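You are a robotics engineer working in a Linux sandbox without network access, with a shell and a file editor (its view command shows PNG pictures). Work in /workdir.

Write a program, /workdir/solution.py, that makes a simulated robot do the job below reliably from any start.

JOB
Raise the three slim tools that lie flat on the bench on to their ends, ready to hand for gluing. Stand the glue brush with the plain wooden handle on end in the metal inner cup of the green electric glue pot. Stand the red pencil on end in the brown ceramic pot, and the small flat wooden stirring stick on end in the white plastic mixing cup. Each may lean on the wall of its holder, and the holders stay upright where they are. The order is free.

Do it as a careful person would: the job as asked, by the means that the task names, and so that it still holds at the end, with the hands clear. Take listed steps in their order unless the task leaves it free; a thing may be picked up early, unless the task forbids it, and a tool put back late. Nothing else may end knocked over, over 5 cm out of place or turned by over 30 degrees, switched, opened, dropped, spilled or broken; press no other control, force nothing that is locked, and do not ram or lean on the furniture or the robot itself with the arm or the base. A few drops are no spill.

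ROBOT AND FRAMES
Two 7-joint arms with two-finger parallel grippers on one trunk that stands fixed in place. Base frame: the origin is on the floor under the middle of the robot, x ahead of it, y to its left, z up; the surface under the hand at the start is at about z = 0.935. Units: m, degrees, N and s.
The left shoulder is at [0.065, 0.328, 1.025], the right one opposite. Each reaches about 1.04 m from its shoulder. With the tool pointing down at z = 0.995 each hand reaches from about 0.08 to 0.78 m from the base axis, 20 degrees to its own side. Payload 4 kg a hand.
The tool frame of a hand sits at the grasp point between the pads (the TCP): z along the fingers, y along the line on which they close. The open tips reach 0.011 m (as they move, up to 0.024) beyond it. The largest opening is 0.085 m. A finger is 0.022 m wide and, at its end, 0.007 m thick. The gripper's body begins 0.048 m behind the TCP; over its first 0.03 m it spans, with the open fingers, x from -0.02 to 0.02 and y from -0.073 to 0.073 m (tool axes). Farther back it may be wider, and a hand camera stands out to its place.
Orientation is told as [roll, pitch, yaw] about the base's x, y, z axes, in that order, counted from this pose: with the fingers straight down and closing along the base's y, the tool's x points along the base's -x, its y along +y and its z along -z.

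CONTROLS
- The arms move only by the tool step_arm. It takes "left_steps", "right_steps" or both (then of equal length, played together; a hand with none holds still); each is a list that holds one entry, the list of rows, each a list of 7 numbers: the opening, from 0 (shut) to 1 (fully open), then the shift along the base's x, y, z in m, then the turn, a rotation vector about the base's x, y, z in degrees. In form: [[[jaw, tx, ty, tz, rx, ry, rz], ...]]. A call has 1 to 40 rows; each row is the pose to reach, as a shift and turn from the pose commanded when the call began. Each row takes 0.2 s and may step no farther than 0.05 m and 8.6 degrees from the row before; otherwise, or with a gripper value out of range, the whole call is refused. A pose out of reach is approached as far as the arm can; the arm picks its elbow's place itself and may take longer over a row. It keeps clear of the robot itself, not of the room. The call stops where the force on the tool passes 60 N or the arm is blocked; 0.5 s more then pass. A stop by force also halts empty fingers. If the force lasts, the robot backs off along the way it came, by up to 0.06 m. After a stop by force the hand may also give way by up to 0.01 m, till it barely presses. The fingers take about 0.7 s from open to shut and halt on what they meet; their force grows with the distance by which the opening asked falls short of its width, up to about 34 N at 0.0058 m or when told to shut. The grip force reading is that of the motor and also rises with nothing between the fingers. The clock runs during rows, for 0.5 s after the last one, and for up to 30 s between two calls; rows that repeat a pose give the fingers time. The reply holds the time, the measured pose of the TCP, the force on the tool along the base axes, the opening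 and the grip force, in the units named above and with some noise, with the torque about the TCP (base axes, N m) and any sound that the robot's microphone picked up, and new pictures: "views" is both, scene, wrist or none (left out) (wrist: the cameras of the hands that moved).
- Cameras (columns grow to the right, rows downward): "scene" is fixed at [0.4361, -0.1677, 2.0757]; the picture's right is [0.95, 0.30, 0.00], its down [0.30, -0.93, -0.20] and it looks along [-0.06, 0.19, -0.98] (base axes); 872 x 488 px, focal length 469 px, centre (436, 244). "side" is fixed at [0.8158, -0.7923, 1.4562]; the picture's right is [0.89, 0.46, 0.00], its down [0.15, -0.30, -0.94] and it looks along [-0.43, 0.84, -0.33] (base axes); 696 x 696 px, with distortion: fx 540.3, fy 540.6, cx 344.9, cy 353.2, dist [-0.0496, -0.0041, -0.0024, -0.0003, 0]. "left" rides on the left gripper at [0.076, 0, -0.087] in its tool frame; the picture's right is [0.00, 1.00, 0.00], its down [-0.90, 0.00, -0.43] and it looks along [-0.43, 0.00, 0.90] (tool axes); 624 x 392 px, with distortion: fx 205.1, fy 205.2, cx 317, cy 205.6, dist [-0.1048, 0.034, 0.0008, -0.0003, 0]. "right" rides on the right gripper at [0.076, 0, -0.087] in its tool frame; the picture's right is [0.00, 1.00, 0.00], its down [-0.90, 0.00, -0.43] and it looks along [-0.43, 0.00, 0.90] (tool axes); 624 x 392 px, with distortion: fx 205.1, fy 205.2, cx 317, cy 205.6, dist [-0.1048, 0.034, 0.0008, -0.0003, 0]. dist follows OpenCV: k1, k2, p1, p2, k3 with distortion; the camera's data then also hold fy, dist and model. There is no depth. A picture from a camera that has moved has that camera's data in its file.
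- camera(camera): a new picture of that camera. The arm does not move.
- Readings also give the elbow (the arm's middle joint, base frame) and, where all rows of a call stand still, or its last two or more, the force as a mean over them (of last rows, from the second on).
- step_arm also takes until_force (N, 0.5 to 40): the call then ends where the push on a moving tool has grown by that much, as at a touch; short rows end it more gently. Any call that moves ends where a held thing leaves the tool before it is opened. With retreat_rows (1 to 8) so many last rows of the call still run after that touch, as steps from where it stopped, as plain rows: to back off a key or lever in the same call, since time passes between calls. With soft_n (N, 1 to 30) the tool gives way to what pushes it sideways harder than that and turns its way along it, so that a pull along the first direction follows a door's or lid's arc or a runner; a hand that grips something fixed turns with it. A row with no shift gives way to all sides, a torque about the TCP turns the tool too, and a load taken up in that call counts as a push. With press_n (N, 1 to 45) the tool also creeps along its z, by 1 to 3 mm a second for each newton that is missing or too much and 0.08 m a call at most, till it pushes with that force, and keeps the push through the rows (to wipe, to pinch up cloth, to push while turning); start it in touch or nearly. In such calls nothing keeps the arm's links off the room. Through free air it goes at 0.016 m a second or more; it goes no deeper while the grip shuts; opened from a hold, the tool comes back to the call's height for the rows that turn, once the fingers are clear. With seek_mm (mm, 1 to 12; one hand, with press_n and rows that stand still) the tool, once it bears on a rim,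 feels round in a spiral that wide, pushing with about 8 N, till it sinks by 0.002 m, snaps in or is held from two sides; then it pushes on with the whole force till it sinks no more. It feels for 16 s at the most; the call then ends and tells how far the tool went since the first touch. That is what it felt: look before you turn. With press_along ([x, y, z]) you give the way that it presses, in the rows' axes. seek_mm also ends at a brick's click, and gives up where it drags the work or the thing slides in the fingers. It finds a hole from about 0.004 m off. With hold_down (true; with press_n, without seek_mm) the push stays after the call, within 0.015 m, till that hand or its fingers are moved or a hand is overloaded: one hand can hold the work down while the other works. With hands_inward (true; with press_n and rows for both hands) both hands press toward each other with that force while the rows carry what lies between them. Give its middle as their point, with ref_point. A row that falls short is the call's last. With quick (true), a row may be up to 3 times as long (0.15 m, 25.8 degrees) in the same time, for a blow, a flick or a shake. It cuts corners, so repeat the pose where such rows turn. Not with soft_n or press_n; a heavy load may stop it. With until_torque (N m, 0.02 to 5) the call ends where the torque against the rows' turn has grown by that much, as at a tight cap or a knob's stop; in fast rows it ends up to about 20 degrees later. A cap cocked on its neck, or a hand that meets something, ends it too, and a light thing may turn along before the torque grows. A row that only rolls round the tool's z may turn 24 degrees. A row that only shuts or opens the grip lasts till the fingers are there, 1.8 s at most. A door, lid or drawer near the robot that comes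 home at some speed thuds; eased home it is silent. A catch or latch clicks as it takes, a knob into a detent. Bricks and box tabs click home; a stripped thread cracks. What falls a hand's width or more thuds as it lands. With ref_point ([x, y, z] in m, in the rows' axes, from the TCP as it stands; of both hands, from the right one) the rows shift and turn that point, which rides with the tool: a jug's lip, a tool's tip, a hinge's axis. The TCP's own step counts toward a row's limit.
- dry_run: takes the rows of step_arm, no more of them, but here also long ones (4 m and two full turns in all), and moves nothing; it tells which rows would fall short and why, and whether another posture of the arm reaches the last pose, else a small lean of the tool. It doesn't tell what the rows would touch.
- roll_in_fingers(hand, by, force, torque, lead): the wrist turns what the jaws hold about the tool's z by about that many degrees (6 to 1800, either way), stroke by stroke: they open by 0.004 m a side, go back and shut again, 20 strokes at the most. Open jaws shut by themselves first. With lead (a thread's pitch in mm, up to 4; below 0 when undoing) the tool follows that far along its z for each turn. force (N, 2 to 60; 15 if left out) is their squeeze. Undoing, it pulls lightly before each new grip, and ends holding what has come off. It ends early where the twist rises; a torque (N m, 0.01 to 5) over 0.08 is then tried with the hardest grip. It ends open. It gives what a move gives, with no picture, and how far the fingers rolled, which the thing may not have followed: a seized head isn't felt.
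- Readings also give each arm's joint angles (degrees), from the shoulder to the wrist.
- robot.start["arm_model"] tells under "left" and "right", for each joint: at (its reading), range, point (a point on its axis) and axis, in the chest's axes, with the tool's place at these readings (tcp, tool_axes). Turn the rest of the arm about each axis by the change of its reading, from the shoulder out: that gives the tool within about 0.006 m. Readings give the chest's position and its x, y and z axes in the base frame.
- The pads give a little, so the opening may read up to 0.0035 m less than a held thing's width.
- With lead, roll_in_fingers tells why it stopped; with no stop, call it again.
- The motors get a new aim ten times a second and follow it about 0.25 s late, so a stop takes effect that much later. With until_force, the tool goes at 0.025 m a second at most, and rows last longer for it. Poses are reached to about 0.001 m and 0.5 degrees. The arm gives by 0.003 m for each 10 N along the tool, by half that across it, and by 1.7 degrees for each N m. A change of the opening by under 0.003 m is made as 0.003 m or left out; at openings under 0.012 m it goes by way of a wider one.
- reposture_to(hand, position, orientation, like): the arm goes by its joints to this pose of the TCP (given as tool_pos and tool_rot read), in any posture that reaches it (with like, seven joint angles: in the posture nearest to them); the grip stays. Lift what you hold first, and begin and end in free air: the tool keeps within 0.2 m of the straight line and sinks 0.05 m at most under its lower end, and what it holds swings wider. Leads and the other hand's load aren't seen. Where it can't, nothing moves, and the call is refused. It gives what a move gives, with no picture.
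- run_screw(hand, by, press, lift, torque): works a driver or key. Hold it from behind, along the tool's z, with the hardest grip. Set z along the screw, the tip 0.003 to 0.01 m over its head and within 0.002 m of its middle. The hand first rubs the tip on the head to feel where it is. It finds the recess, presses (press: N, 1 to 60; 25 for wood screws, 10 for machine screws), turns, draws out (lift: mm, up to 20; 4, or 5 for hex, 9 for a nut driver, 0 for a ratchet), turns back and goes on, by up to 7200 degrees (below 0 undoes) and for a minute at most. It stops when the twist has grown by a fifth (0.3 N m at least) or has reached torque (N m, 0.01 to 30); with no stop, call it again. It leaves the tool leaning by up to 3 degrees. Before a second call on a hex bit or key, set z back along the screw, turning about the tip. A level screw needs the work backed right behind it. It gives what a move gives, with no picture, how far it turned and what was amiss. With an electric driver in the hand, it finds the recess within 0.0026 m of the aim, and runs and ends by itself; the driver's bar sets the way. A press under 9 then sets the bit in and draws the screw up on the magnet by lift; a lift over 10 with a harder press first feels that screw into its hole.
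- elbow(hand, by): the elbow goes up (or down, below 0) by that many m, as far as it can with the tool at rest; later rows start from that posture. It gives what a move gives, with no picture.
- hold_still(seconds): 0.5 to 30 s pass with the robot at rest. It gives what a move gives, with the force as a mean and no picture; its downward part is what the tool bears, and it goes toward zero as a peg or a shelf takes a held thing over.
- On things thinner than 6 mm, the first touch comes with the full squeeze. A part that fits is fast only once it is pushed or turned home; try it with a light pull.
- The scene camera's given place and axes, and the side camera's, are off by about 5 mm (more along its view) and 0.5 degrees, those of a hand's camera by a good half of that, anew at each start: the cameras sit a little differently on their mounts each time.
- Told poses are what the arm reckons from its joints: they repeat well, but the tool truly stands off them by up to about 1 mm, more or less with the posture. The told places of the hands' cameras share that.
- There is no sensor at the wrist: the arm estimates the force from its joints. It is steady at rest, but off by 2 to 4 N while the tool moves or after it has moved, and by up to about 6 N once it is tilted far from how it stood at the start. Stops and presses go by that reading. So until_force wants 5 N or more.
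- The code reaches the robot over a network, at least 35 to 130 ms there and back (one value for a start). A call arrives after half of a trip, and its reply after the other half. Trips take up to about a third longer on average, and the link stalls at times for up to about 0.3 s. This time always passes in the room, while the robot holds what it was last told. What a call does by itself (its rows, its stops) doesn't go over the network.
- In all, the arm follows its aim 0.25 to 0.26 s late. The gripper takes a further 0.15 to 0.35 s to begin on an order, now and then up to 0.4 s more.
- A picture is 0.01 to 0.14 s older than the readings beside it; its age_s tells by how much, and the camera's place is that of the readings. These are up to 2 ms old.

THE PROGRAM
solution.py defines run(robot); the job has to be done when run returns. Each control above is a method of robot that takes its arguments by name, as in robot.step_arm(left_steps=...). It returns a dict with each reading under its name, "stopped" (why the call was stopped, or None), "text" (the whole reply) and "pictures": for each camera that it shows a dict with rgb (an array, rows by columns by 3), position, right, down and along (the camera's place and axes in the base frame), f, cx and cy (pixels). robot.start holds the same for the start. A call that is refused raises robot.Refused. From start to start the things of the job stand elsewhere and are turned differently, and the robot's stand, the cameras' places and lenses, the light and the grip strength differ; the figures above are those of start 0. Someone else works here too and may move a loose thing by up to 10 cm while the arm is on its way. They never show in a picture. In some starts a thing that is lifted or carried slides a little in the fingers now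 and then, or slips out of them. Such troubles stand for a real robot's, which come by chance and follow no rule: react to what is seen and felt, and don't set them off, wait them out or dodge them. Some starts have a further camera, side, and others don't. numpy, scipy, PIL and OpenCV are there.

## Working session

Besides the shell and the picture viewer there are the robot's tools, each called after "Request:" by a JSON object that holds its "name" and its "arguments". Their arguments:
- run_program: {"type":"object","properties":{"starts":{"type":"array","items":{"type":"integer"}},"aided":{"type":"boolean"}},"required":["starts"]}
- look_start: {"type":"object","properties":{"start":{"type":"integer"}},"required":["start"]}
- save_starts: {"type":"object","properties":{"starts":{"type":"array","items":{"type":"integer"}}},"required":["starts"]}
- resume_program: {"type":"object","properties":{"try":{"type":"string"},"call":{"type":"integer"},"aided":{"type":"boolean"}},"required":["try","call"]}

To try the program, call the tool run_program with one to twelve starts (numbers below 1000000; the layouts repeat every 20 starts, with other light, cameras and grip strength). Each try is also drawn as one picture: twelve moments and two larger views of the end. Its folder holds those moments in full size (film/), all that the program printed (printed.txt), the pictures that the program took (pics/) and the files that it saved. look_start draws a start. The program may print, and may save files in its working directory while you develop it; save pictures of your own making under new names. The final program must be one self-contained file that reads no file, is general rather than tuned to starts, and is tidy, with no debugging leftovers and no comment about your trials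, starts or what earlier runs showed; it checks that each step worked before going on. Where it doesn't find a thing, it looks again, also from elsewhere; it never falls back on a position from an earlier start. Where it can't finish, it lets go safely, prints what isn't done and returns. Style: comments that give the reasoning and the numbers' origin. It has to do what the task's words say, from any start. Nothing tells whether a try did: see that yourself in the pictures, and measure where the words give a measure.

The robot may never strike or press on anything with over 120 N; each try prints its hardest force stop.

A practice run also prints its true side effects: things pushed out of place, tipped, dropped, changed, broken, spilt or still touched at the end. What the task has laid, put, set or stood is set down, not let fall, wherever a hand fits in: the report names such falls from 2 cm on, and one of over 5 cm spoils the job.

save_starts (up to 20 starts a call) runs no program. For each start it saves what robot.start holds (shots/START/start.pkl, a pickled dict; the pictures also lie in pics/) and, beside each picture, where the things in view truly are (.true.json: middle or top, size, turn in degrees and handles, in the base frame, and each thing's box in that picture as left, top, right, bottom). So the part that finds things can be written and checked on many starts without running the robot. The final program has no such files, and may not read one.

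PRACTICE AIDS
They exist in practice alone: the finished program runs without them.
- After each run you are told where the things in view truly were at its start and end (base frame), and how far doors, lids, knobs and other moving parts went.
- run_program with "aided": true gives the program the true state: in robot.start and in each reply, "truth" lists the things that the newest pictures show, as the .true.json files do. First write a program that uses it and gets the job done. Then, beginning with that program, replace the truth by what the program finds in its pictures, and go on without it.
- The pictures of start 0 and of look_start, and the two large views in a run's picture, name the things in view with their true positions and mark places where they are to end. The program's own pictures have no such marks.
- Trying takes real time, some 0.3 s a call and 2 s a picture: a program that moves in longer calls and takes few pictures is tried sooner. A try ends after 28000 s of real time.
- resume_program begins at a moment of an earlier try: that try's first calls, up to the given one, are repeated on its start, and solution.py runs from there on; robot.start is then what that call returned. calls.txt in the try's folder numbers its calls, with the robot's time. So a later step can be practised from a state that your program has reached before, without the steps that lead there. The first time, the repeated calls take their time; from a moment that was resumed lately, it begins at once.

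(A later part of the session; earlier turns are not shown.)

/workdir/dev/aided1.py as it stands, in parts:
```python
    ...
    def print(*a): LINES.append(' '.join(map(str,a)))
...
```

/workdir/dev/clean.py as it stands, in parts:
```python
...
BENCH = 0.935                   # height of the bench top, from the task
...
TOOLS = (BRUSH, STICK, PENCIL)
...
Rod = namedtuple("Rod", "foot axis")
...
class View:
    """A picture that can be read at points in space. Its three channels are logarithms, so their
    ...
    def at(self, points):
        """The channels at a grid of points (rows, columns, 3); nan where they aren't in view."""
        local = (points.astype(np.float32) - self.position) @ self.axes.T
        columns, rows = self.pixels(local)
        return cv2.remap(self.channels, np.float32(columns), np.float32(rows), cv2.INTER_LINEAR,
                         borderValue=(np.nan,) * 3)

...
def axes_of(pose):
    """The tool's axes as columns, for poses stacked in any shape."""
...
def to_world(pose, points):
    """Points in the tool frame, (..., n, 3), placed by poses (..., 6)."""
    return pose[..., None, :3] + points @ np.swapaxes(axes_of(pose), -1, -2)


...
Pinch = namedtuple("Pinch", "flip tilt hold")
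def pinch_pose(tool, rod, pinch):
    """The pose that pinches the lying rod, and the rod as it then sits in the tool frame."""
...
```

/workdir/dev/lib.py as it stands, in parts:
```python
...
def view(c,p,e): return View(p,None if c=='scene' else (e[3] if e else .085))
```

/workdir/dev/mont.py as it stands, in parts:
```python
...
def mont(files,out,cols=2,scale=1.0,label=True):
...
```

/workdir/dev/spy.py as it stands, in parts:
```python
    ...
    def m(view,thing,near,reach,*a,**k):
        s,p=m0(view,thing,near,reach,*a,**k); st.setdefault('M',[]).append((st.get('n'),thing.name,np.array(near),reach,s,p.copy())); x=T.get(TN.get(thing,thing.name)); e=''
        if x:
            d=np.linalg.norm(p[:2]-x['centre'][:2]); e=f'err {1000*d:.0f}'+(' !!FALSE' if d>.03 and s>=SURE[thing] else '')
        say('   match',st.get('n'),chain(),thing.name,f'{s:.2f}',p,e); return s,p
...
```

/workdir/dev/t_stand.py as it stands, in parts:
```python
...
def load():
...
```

View /workdir/pics/a.png

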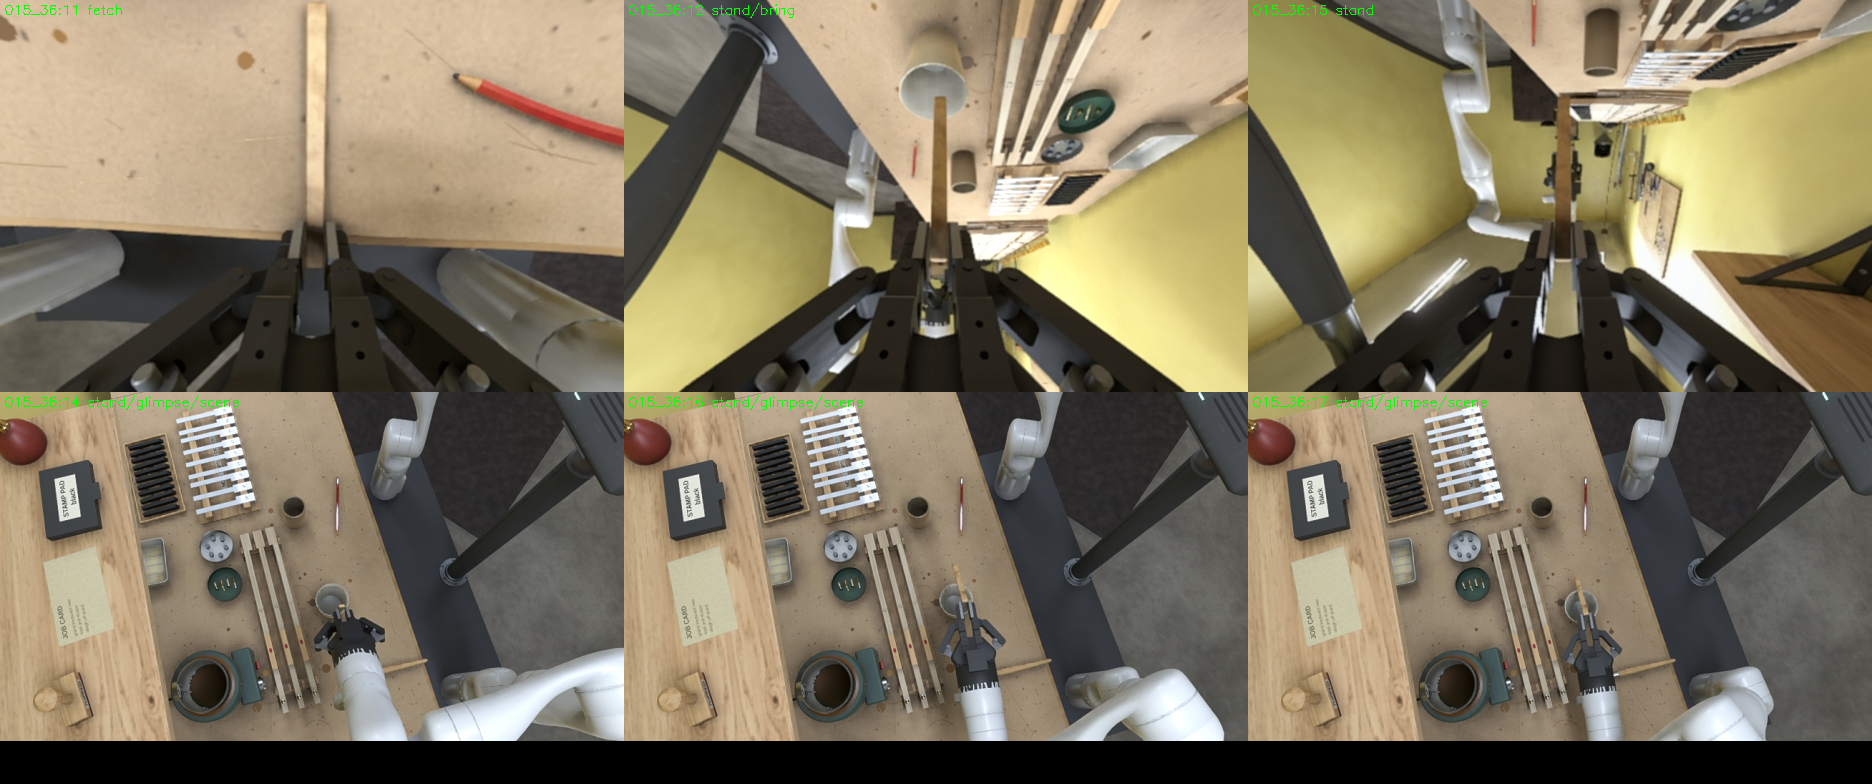

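```bash
cd /workdir; cat dev/lib.py dev/inhand.py dev/mont.py dev/ed.py dev/t_stand.py; ls runs; python - <<'E'
import pickle
L=pickle.load(open('/workdir/runs/015_start36/log.pkl','rb'))
print(L[12][6]['stirring stick']); print(L[12][6]['glue brush']); print({k:v for k,v in L[12][5].items() if k!='rgb'})
E
```

```text
import sys,time,glob; sys.path.insert(0,'/workdir/dev')
from data import *
from mont import mont
exec(open('/workdir/dev/p1_head.py').read()+open('/workdir/dev/p2_see.py').read()+open('/workdir/dev/p3_plan.py').read())
np.set_printoptions(precision=3,suppress=True,linewidth=190)
TN={POT:'glue pot liner',JAR:'brush jar',CUP:'mixing cup'}
RUNS=['runs/005_start0']+sorted(glob.glob('runs/006*'))
def view(c,p,e): return View(p,None if c=='scene' else (e[3] if e else .085))
import re,sys,glob,numpy as np
for f in sorted(sum([glob.glob(f'/workdir/runs/{a}_start*/lines.txt') for a in sys.argv[1:]],[])):
    tool=None; seq=[]
    def flush():
        if seq and np.abs(np.array(seq)[:,:3]).max()>4.5: print(f.split('/')[-2],tool,' | '.join(' '.join(f'{v:.0f}' for v in s) for s in seq))
        seq.clear()
    for l in open(f):
        if '==' in l: flush(); tool=l.split('==')[1].strip()
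        if 'fetched' in l: flush()
        m=re.search(r'inhand \S+ \[(.*?)\] nominal \[(.*?)\] op (\S+) tilt (\S+)',l)
        if m: seq.append([*(np.fromstring(m[1],sep=' ')-np.fromstring(m[2],sep=' ')),float(m[4])])
    flush()
import cv2,sys,numpy as np
def mont(files,out,cols=2,scale=1.0,label=True):
    ims=[cv2.imread(f) if isinstance(f,str) else f for f in files]
    H=max(i.shape[0] for i in ims);W=max(i.shape[1] for i in ims)
    o=[]
    for f,i in zip(files,ims):
        c=np.zeros((H,W,3),np.uint8);c[:i.shape[0],:i.shape[1]]=i
        if scale!=1: c=cv2.resize(c,None,fx=scale,fy=scale,interpolation=cv2.INTER_AREA if scale<1 else cv2.INTER_CUBIC)
        if label and isinstance(f,str): cv2.putText(c,f.split('/')[-1][:-4],(4,14),0,.45,(0,255,255),1)
        o.append(c)
    while len(o)%cols:o.append(o[0]*0)
    cv2.imwrite(out,np.vstack([np.hstack(o[i:i+cols]) for i in range(0,len(o),cols)]))
if __name__=='__main__':
    mont(sys.argv[3:],'/workdir/pics/a.png',int(sys.argv[1]),float(sys.argv[2]))
def edit(f,*pairs):
    s=open(f).read()
    for a,b in pairs:
        assert s.count(a)==1,(s.count(a),a)
        s=s.replace(a,b)
    open(f,'w').write(s)
def between(f,a,b,new):
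    s=open(f).read(); i=s.index(a); j=s.index(b,i) if b else len(s)
    open(f,'w').write(s[:i]+new+s[j:])
exec(open('dev/lib.py').read())
def load():
  D=[]
  for d in sorted(glob.glob('runs/0[0-9][0-9]_*')):
    if not os.path.exists(d+'/matches.pkl'): continue
    for i,(tag,n,h,pose,op,pic,T) in enumerate(pickle.load(open(d+'/log.pkl','rb'))):
        if not h or 'bring' in tag or (0.003<op<.02): continue
        v=View(pic,op)
        for t in TOOLS:
            if TN[t.holder] not in T or t.name not in T: continue
            c=np.array(T[TN[t.holder]]['centre'][:2]); rim=np.array([*c,t.holder.rim])
            pts=rim+np.array([[0,0,0],[0,0,.05]]+[[*(t.holder.radius*heading(a))[:2],0] for a in (0.,90.,180.,270.)])
            dist=np.linalg.norm(rim-v.position)
            if dist>.33 or np.isnan(v.at(pts[None]))[0,[0,2,3,4,5]].any(): continue
            x=T[t.name]; up=x['centre'][2]>.98 and np.linalg.norm(x['centre'][:2]-c)<.08
            D.append((f'{d[5:8]}_{d[14:]}:{i}',tag,t,v,c,up,n))
  return D
if __name__=='__main__':
  D=load(); res={}
  for l,tag,t,v,c,up,n in D:
    if up and 'stands' not in tag: continue
    res.setdefault((t.name,bool(up)),[]).append((round(float(match_standing(v,t,c)[0]),2),l))
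  for k,R in sorted(res.items()):
    R.sort(reverse=not k[1]); print(k,len(R),np.percentile([r[0] for r in R],[0,10,50,90,100]),R[:5])
002_start0
003_start0
004_start0
005_start0
006_start1
006_start2
006_start3
006_start4
006_start5
006_start6
006_start7
006_start8
007_start10
007_start9
008_start11
008_start12
008_start13
008_start14
008_start15
008_start16
008_start17
008_start6
011_start17
012_start13
012_start14
012_start16
012_start17
012_start18
012_start19
012_start22
012_start24
013_start17
014_start20
014_start21
014_start23
014_start25
014_start26
014_start27
014_start28
014_start29
014_start30
014_start31
014_start32
014_start33
015_start13
015_start14
015_start17
015_start23
015_start26
015_start32
015_start34
015_start35
015_start36
015_start37
{'name': 'stirring stick', 'centre': [0.366, 0.057, 1.125], 'size': [0.16, 0.012, 0.006], 'yaw': 82.0, 'tilt': 94, 'foot_top_z': [1.045, 1.205]}
{'name': 'glue brush', 'centre': [0.265, 0.223, 0.943], 'size': [0.016, 0.016, 0.2], 'yaw': -92.0, 'tilt': 90, 'foot_top_z': [0.933, 0.953]}
{'position': array([0.3852, 0.2015, 1.2149]), 'right': array([ 0.9916, -0.1295, -0.0023]), 'down': array([-0.0436, -0.3506,  0.9355]), 'along': array([-0.1219, -0.9276, -0.3534]), 'f': 205.1, 'cx': 317.0, 'cy': 205.6, 'fy': 205.2, 'dist': array([-0.1048,  0.034 ,  0.0008, -0.0003,  0.    ]), 'model': 'radial', 'age_s': 0.045}
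```

```bash
cd /workdir; cat > dev/held_data.py <<'E'
exec(open('dev/lib.py').read())
import re
def load_held(pats=('012','013','014','015')):
    D=[]
    for d in sorted(sum([glob.glob(f'runs/{p}_start*') for p in pats],[])):
        if not os.path.exists(d+'/log.pkl'): continue
        plans=[(int(m[5]),m[1],float(m[3]),float(m[4])) for m in re.finditer(r' plan (.*?) (?:left|right) \((\w+), (\d+), ([\d.]+)\).*\n.*?match (\d+)',open(d+'/lines.txt').read())]
        for i,(tag,n,h,pose,op,pic,T) in enumerate(pickle.load(open(d+'/log.pkl','rb'))):
            if not h or not .003<op<.02: continue
            t=[t for t in TOOLS if t.name==n][0]; p=[p for p in plans if p[0]<=i][-1]
            c=(np.array(T[n]['centre'])-pose[:3])@axes_of(pose)
            _,held=pinch_pose(t,Rod(np.array([0,0,BENCH+t.thick/2]),np.array([1.,0,0])),Pinch(False,p[2],p[3]))
            piv=held.foot+held.axis*(t.length/2+p[3]); e=c-piv
            D.append(dict(id=f'{d[5:8]}_{d[14:]}:{i}',tag=tag,tool=t,pose=pose,op=op,pic=pic,tilt=p[2],hold=p[3],held=held,phi=np.degrees(np.arctan2(e[2],e[0])),s=np.hypot(e[0],e[2])-p[3],c=c))
    return D
if __name__=='__main__':
    D=load_held(); pickle.dump([{**d,'tool':d['tool'].name,'held':tuple(d['held'])} for d in D],open('dev/held.pkl','wb')); print(len(D))
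    for t in TOOLS:
        L=[]
        for d in [d for d in D if d['tool'] is t][-45:]:
            im=d['pic']['rgb'][:280,277:357,::-1].copy(); cv2.putText(im,f"{d['phi']:.0f} {1000*d['hold']:.0f}",(2,272),0,.4,(0,255,0),1); L.append(im)
        mont(L,f'pics/h_{t.name[:4]}.png',15,1.4)
    print([(d['id'],d['tool'].name[:4],d['tilt'],round(d['phi']),round(1000*d['s'])) for d in D if abs(d['phi']-d['tilt'])>5 or abs(d['s'])>.007])
E
python dev/held_data.py
```

```text
171
[('012_13:30', 'glue', 0.0, 16, -1), ('012_14:8', 'stir', 15.0, 43, -2), ('012_14:9', 'stir', 15.0, 40, -2), ('012_18:20', 'penc', 0.0, 1, 10), ('014_26:6', 'glue', 15.0, 21, -1), ('014_28:25', 'penc', 15.0, 15, 13), ('014_31:14', 'stir', 30.0, 35, 2), ('015_13:14', 'stir', 30.0, 35, 1), ('015_36:12', 'stir', 15.0, 59, 4), ('015_36:13', 'stir', 15.0, 58, 4), ('015_36:15', 'stir', 15.0, 58, 4), ('015_36:18', 'stir', 15.0, 57, 4), ('015_36:20', 'stir', 15.0, 57, 4), ('015_36:23', 'stir', 15.0, 55, 4), ('015_36:25', 'stir', 15.0, 52, 4), ('015_37:33', 'penc', 30.0, 29, -10), ('015_37:34', 'penc', 30.0, 31, -10), ('015_37:36', 'penc', 30.0, 30, -10)]
```

View /workdir/pics/h_stir.png

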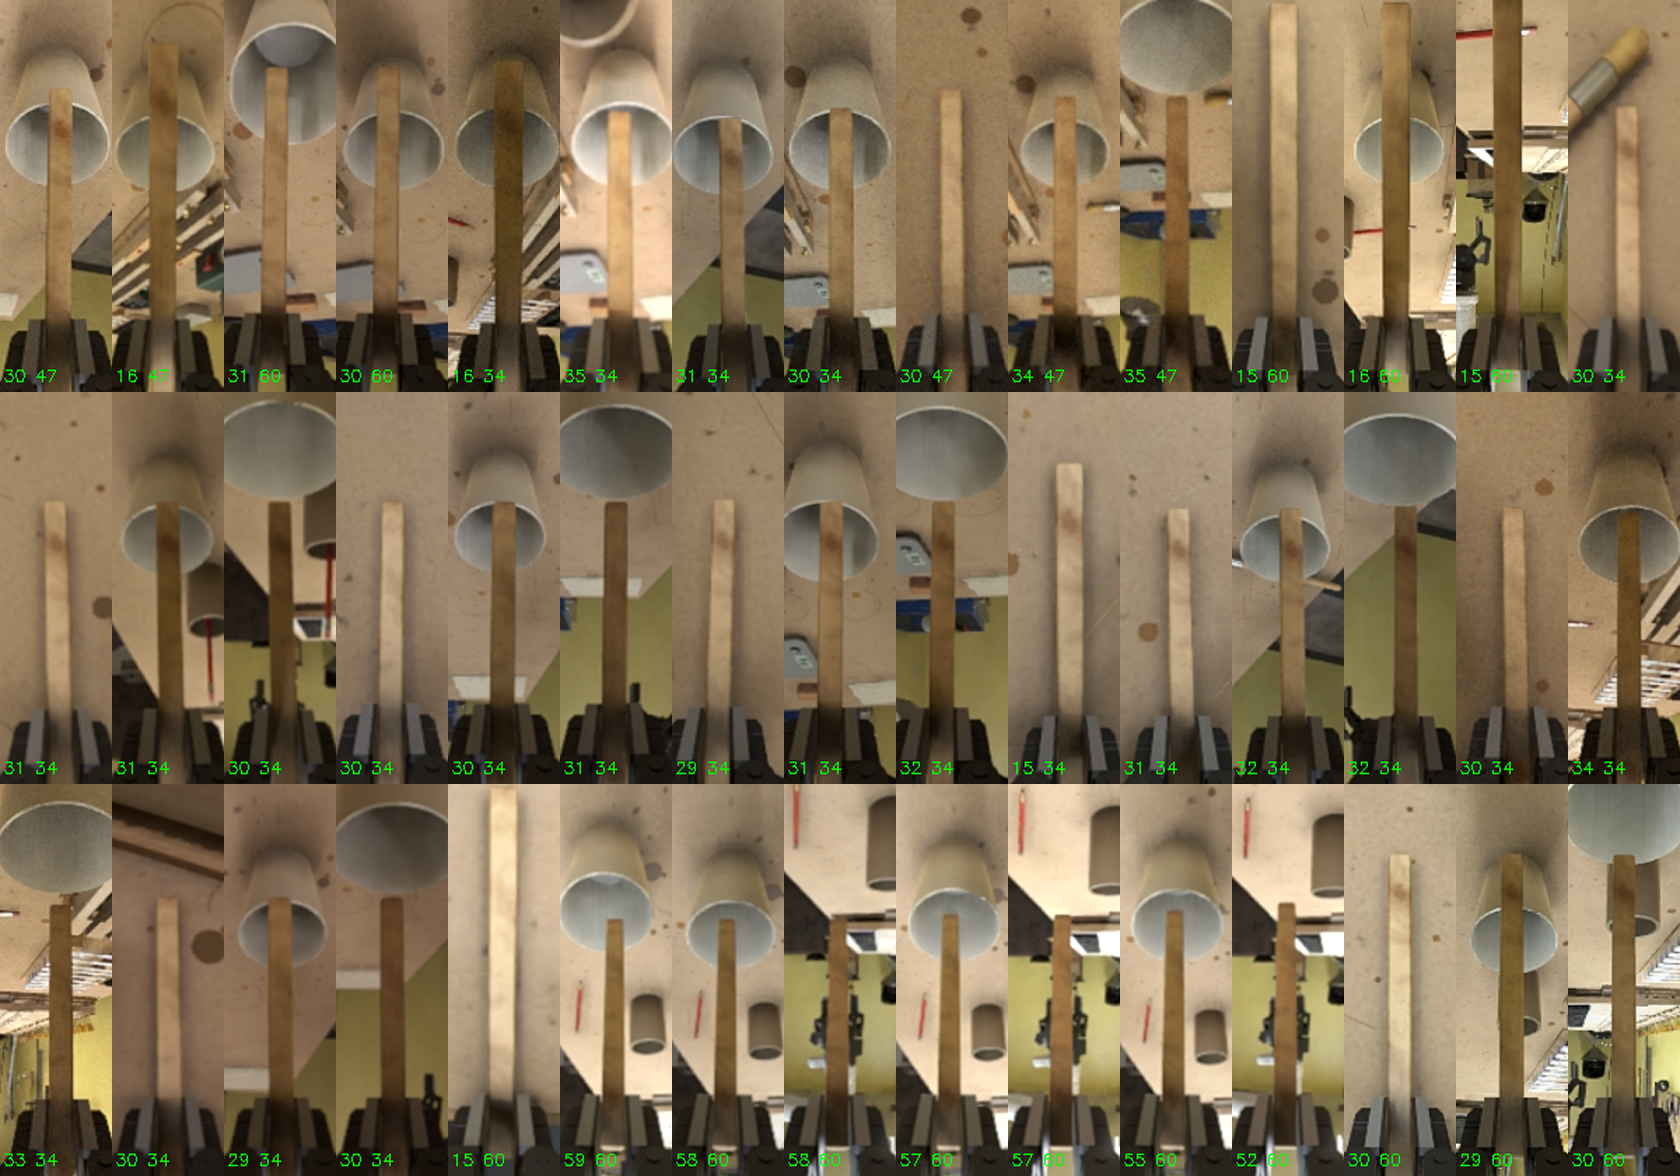

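View /workdir/pics/h_glue.png

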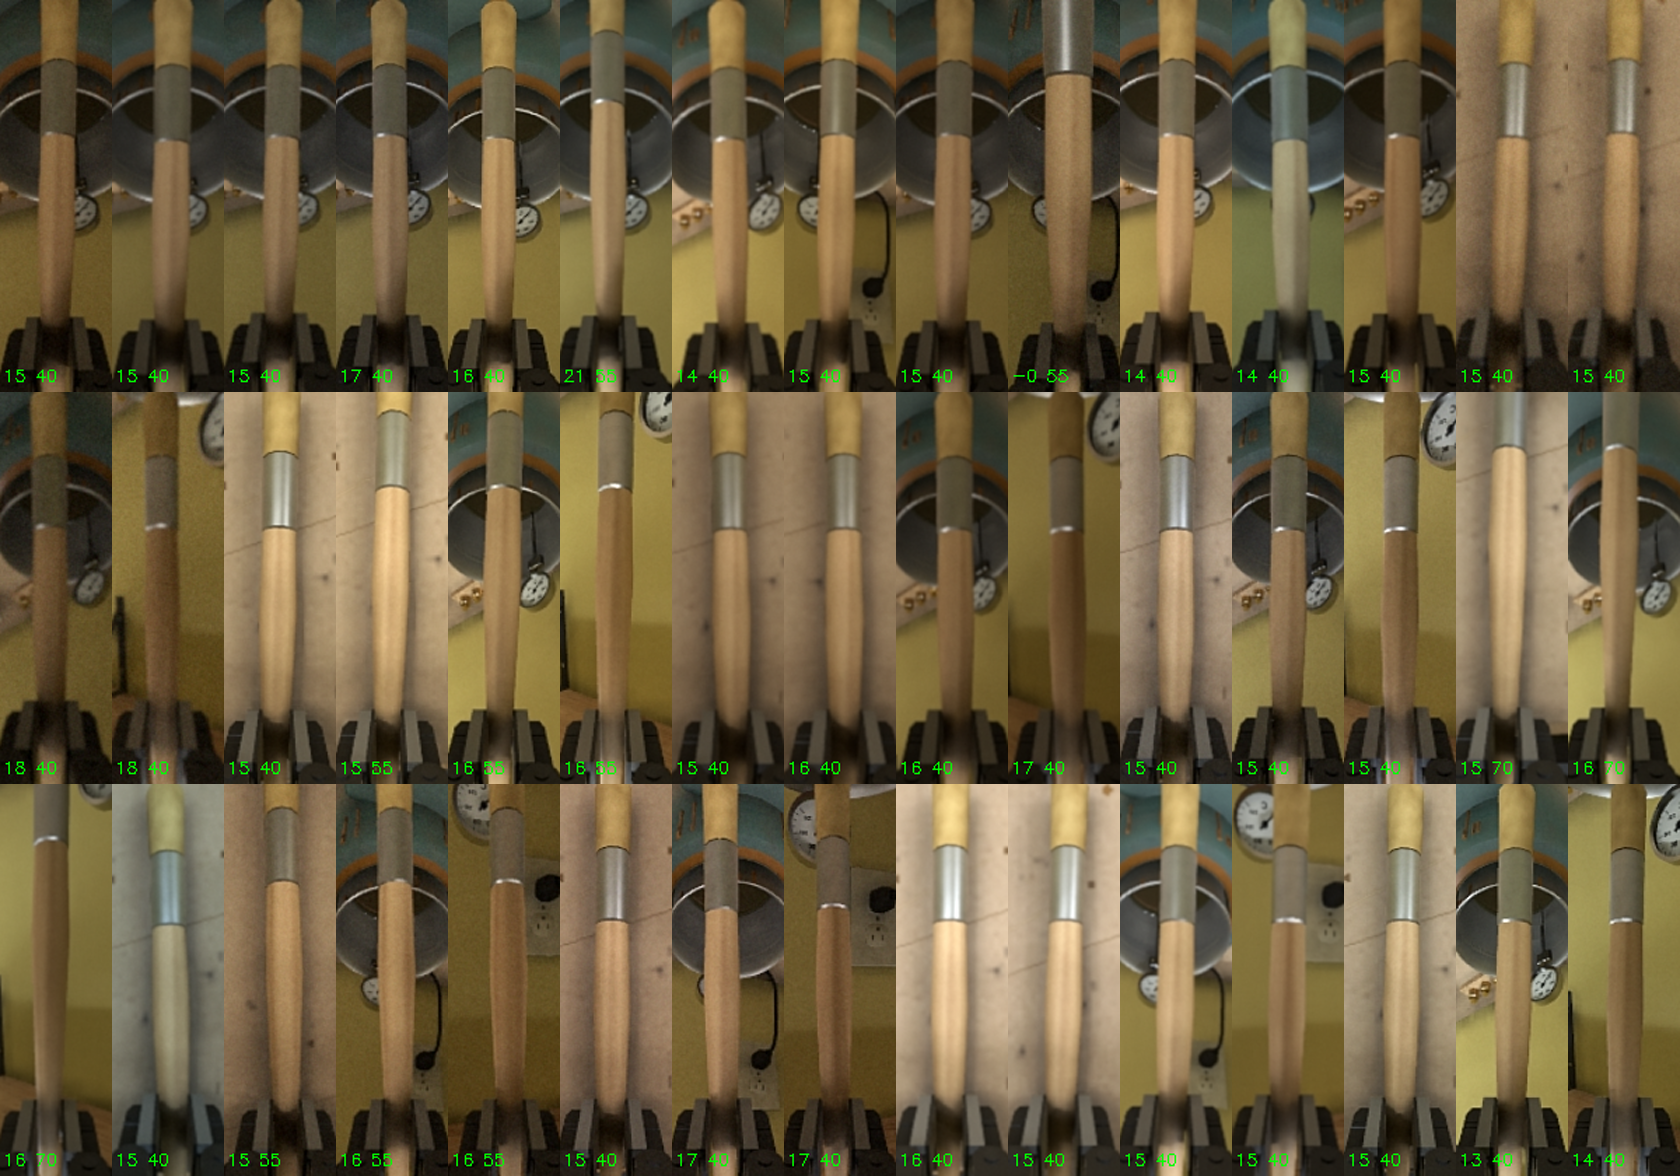

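View /workdir/pics/h_penc.png

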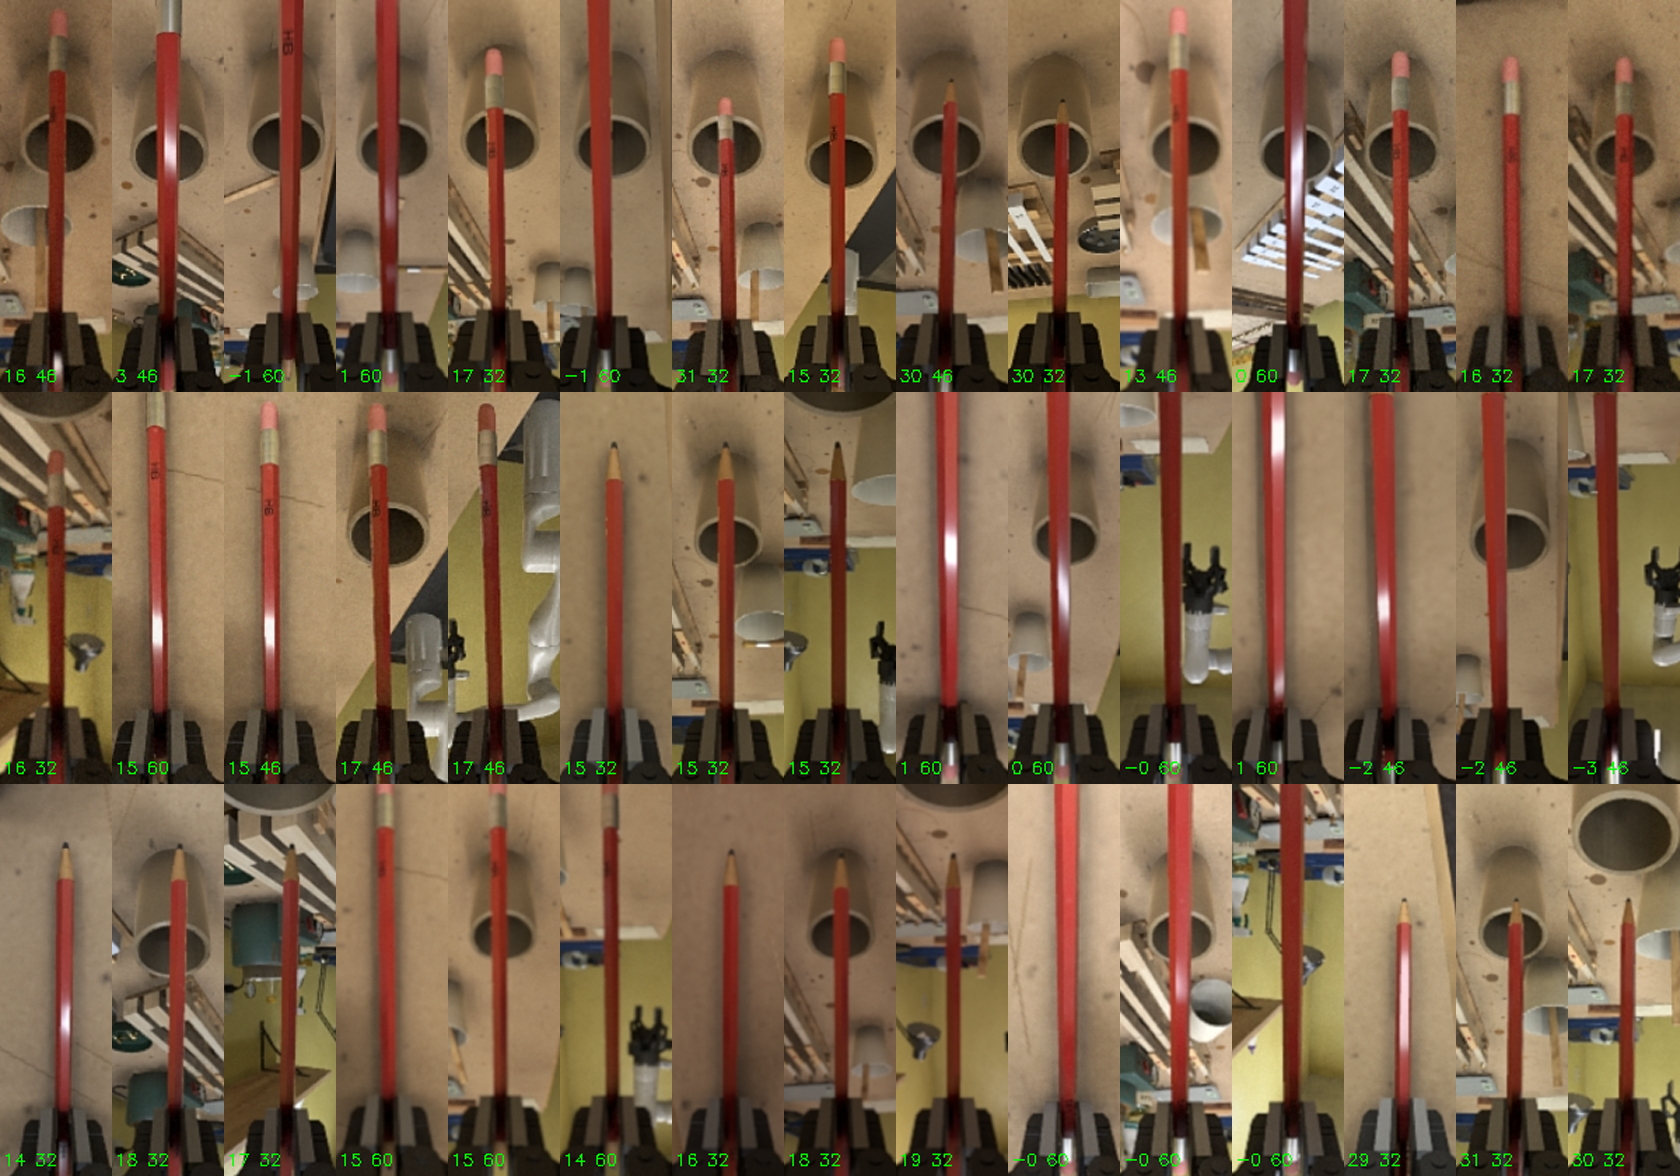

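```bash
cd /workdir; cat > dev/t_held.py <<'E'
exec(open('dev/lib.py').read())
D=pickle.load(open('dev/held.pkl','rb'))
for d in D: d['tool']=[t for t in TOOLS if t.name==d['tool']][0]; d['held']=Rod(*d['held'])
def edges(view):
    ch=np.nan_to_num(view.channels)/np.float32([.25,.10,.10])
    out=[]
    for dx in (1,0):
        g=np.linalg.norm(cv2.Sobel(cv2.GaussianBlur(ch,(0,0),SIG),-1,dx,1-dx,scale=1/8),axis=-1)
        out.append(g/(g+G0))
    view.channels=np.dstack(out+[out[0]])
    return view
SIG=.8; G0=.3; WA=6; PS=.02; PA=0.0
def strip(view,pose,pivot,angle,t):
    a=np.radians(angle); axis=np.stack([np.cos(a),0*a,np.sin(a)],-1)
    pts=pivot+t[...,None]*axis[:,None,:]   # n, m,3
    pts=pts[...,None,:]+ACROSS[:,None]*np.array([0,1.,0])
    w=to_world(pose,pts.reshape(-1,len(ACROSS),3))
    return view.at(w).reshape(*pts.shape[:-1],3)[...,:2]
ACROSS=np.arange(-.012,.0121,.0005)
def est(ref,cur):
    tool,held=ref['tool'],ref['held']; L=tool.length/2+ref['hold']; piv=held.foot+held.axis*L
    t=np.arange(.016,L+.005,.001)
    A=strip(edges(View(ref['pic'])),ref['pose'],piv,np.array([ref['tilt']]),t[None])[0]
    ok=~np.isnan(A).any((1,2)); A=A[ok]; t=t[ok]
    A=(A-A.mean((0,1)))*[1,WA]
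    v=edges(View(cur['pic']))
    angles=ref['tilt']+np.arange(-6,70.,1.); slides=np.arange(-6,21)
    tt=t[0]+np.arange(slides[0],len(t)+slides[-1])*.001
    B=strip(v,cur['pose'],piv,angles,np.tile(tt,(len(angles),1)))
    S=[]
    for k,s in enumerate(slides):
        b=B[:,k:k+len(t)]; m=~np.isnan(b); b=np.nan_to_num(b-np.nanmean(b,(1,2),keepdims=True))
        S.append((A*b).sum((1,2,3))/np.sqrt((m*A*A/[1,WA]).sum((1,2,3))*(b*b*[1,WA]).sum((1,2,3)))-PS*abs(s)/10)
    S=np.array(S); k,j=np.unravel_index(np.nanargmax(S),S.shape)
    return angles[j]-ref['tilt'],slides[k],S[k,j],S[6,6]
if __name__=='__main__':
  E=[]
  for d in D:
    if d['tag']=='fetch': ref=d; continue
    if d['id'][:3]<'015': continue
    t0=time.time(); a,s,sc,s0=est(ref,d); ta,ts=d['phi']-ref['phi'],1000*(d['s']-ref['s']); E.append((a-ta,s-ts))
    print(d['id'],d['tool'].name[:4],d['tag'][-5:],d['tilt'],d['hold'],f'true {ta:.0f} {ts:.0f} est {a:.0f} {s} score {sc:.2f} {s0:.2f}  {time.time()-t0:.2f}s')
  print(np.std(E,0),np.abs(E).max(0))
E
python dev/t_held.py 2>&1 | grep -v Warn
```

```text
015_13:12 stir bring 30.0 0.047 true 4 -0 est 2 0 score 0.33 0.28  1.41s
015_13:14 stir stand 30.0 0.047 true 5 -0 est 3 2 score 0.24 0.21  1.34s
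015_13:24 penc bring 15.0 0.032 true 1 0 est 1 1 score 0.35 0.35  1.32s
015_13:26 penc stand 15.0 0.032 true -0 -1 est 49 -5 score 0.40 0.27  1.31s
015_13:39 glue bring 15.0 0.04 true 3 -0 est 3 2 score 0.21 0.20  1.48s
015_13:41 glue stand 15.0 0.04 true 3 0 est 2 1 score 0.30 0.27  1.41s
015_14:12 stir bring 15.0 0.06 true 1 -1 est -1 -1 score 0.30 0.29  1.49s
015_14:14 stir stand 15.0 0.06 true -0 1 est -2 1 score 0.25 0.21  1.47s
015_14:30 glue bring 15.0 0.055 true 0 -0 est 0 1 score 0.40 0.35  1.45s
015_14:32 glue stand 15.0 0.055 true 1 -0 est 0 1 score 0.64 0.57  1.44s
015_14:41 penc bring 15.0 0.046 true 2 -1 est -1 -1 score 0.29 0.29  1.44s
015_14:43 penc stand 15.0 0.046 true 1 0 est 69 9 score 0.32 0.19  1.48s
015_17:16 penc bring 15.0 0.032 true 0 0 est 1 1 score 0.41 0.41  1.41s
015_17:18 penc stand 15.0 0.032 true 1 0 est 50 0 score 0.57 0.45  1.33s
015_17:29 glue bring 15.0 0.04 true 0 -0 est 0 0 score 0.36 0.36  1.46s
015_17:31 glue stand 15.0 0.04 true 1 1 est 2 1 score 0.54 0.51  1.48s
015_17:40 stir bring 30.0 0.034 true 0 1 est 4 7 score 0.53 0.53  1.31s
015_17:42 stir stand 30.0 0.034 true -1 1 est 1 1 score 0.29 0.28  1.30s
015_23:7 glue bring 15.0 0.04 true -0 -0 est 0 0 score 0.36 0.36  1.55s
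015_23:9 glue stand 15.0 0.04 true 0 -0 est 0 0 score 0.56 0.56  1.53s
015_23:18 stir bring 30.0 0.034 true 0 -0 est 0 0 score 0.49 0.49  1.32s
015_23:20 stir stand 30.0 0.034 true 0 1 est 1 2 score 0.55 0.54  1.30s
015_23:29 penc bring 0.0 0.06 true -0 -0 est 67 -2 score 0.60 0.39  1.22s
015_23:31 penc stand 0.0 0.06 true -1 -1 est 8 6 score 0.37 0.31  1.22s
015_26:7 glue bring 15.0 0.07 true 0 0 est -1 -1 score 0.31 0.31  1.46s
015_26:9 glue stand 15.0 0.07 true 0 -1 est 1 2 score 0.47 0.47  1.51s
015_26:18 stir bring 30.0 0.034 true 1 0 est 50 20 score 0.40 0.38  1.24s
015_26:20 stir stand 30.0 0.034 true 2 -0 est 0 1 score 0.26 0.25  1.23s
015_26:34 penc bring 0.0 0.046 true -1 -1 est 64 -2 score 0.54 0.34  1.28s
015_26:36 penc stand 0.0 0.046 true -1 -0 est 56 -5 score 0.41 0.28  1.08s
015_32:17 penc bring 15.0 0.032 true 3 -1 est 1 0 score 0.17 0.16  1.08s
015_32:19 penc stand 15.0 0.032 true 2 -0 est -4 -4 score 0.11 0.10  1.15s
015_32:37 stir bring 30.0 0.034 true 1 -0 est 0 0 score 0.46 0.46  1.29s
015_32:39 stir stand 30.0 0.034 true 1 1 est 0 2 score 0.38 0.30  1.19s
015_34:10 glue bring 15.0 0.055 true 0 1 est 0 0 score 0.34 0.34  1.40s
015_34:12 glue stand 15.0 0.055 true 0 -1 est 0 0 score 0.43 0.43  1.30s
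015_34:21 stir bring 30.0 0.034 true 4 0 est 53 9 score 0.25 0.20  1.17s
015_34:23 stir stand 30.0 0.034 true 3 1 est 67 2 score 0.20 0.11  1.19s
015_34:32 penc bring 15.0 0.06 true -1 -0 est 50 1 score 0.63 0.54  1.69s
015_34:34 penc stand 15.0 0.06 true -1 0 est 11 20 score 0.41 0.39  1.55s
015_35:7 glue bring 15.0 0.04 true 2 7 est 2 6 score 0.29 0.04  1.68s
015_35:9 glue stand 15.0 0.04 true 2 7 est 2 7 score 0.37 0.00  1.65s
015_35:18 stir bring 30.0 0.034 true -1 -0 est 1 1 score 0.43 0.43  1.35s
015_35:20 stir stand 30.0 0.034 true 1 -0 est -1 -1 score 0.41 0.40  1.32s
015_35:29 penc bring 15.0 0.032 true 2 0 est 14 15 score 0.25 0.23  1.47s
015_35:31 penc stand 15.0 0.032 true 3 0 est 56 0 score 0.34 0.12  1.39s
015_36:12 stir bring 15.0 0.06 true 44 8 est 33 -5 score 0.46 0.07  1.59s
015_36:13 stir bring 15.0 0.06 true 43 8 est 59 0 score 0.45 0.05  1.62s
015_36:15 stir stand 15.0 0.06 true 43 8 est 32 -5 score 0.28 0.13  1.53s
015_36:18 stir bring 15.0 0.06 true 42 8 est 35 5 score 0.44 0.10  1.53s
015_36:20 stir stand 15.0 0.06 true 42 8 est 31 -6 score 0.25 0.13  1.47s
015_36:23 stir bring 15.0 0.06 true 40 8 est 34 6 score 0.46 0.08  1.46s
015_36:25 stir stand 15.0 0.06 true 38 8 est 31 5 score 0.25 0.12  1.49s
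015_36:66 glue bring 15.0 0.04 true 1 -0 est 0 0 score 0.39 0.39  1.43s
015_36:68 glue stand 15.0 0.04 true -0 0 est -1 0 score 0.44 0.44  1.47s
015_36:104 penc bring 0.0 0.06 true -0 1 est 0 0 score 0.33 0.33  1.16s
015_36:106 penc stand 0.0 0.06 true -0 1 est 27 -6 score 0.39 0.27  1.16s
015_37:6 glue bring 15.0 0.04 true -2 0 est 0 1 score 0.34 0.32  1.42s
015_37:8 glue stand 15.0 0.04 true -1 1 est -1 0 score 0.61 0.57  1.53s
015_37:20 stir bring 30.0 0.06 true -1 1 est 0 1 score 0.48 0.46  1.67s
015_37:22 stir stand 30.0 0.06 true -1 1 est 0 0 score 0.36 0.36  1.69s
015_37:34 penc bring 30.0 0.032 true 2 0 est -1 -1 score 0.45 0.44  1.37s
015_37:36 penc stand 30.0 0.032 true 1 0 est 67 13 score 0.38 0.36  1.31s
[23.391  5.859] [67.71  19.904]
```

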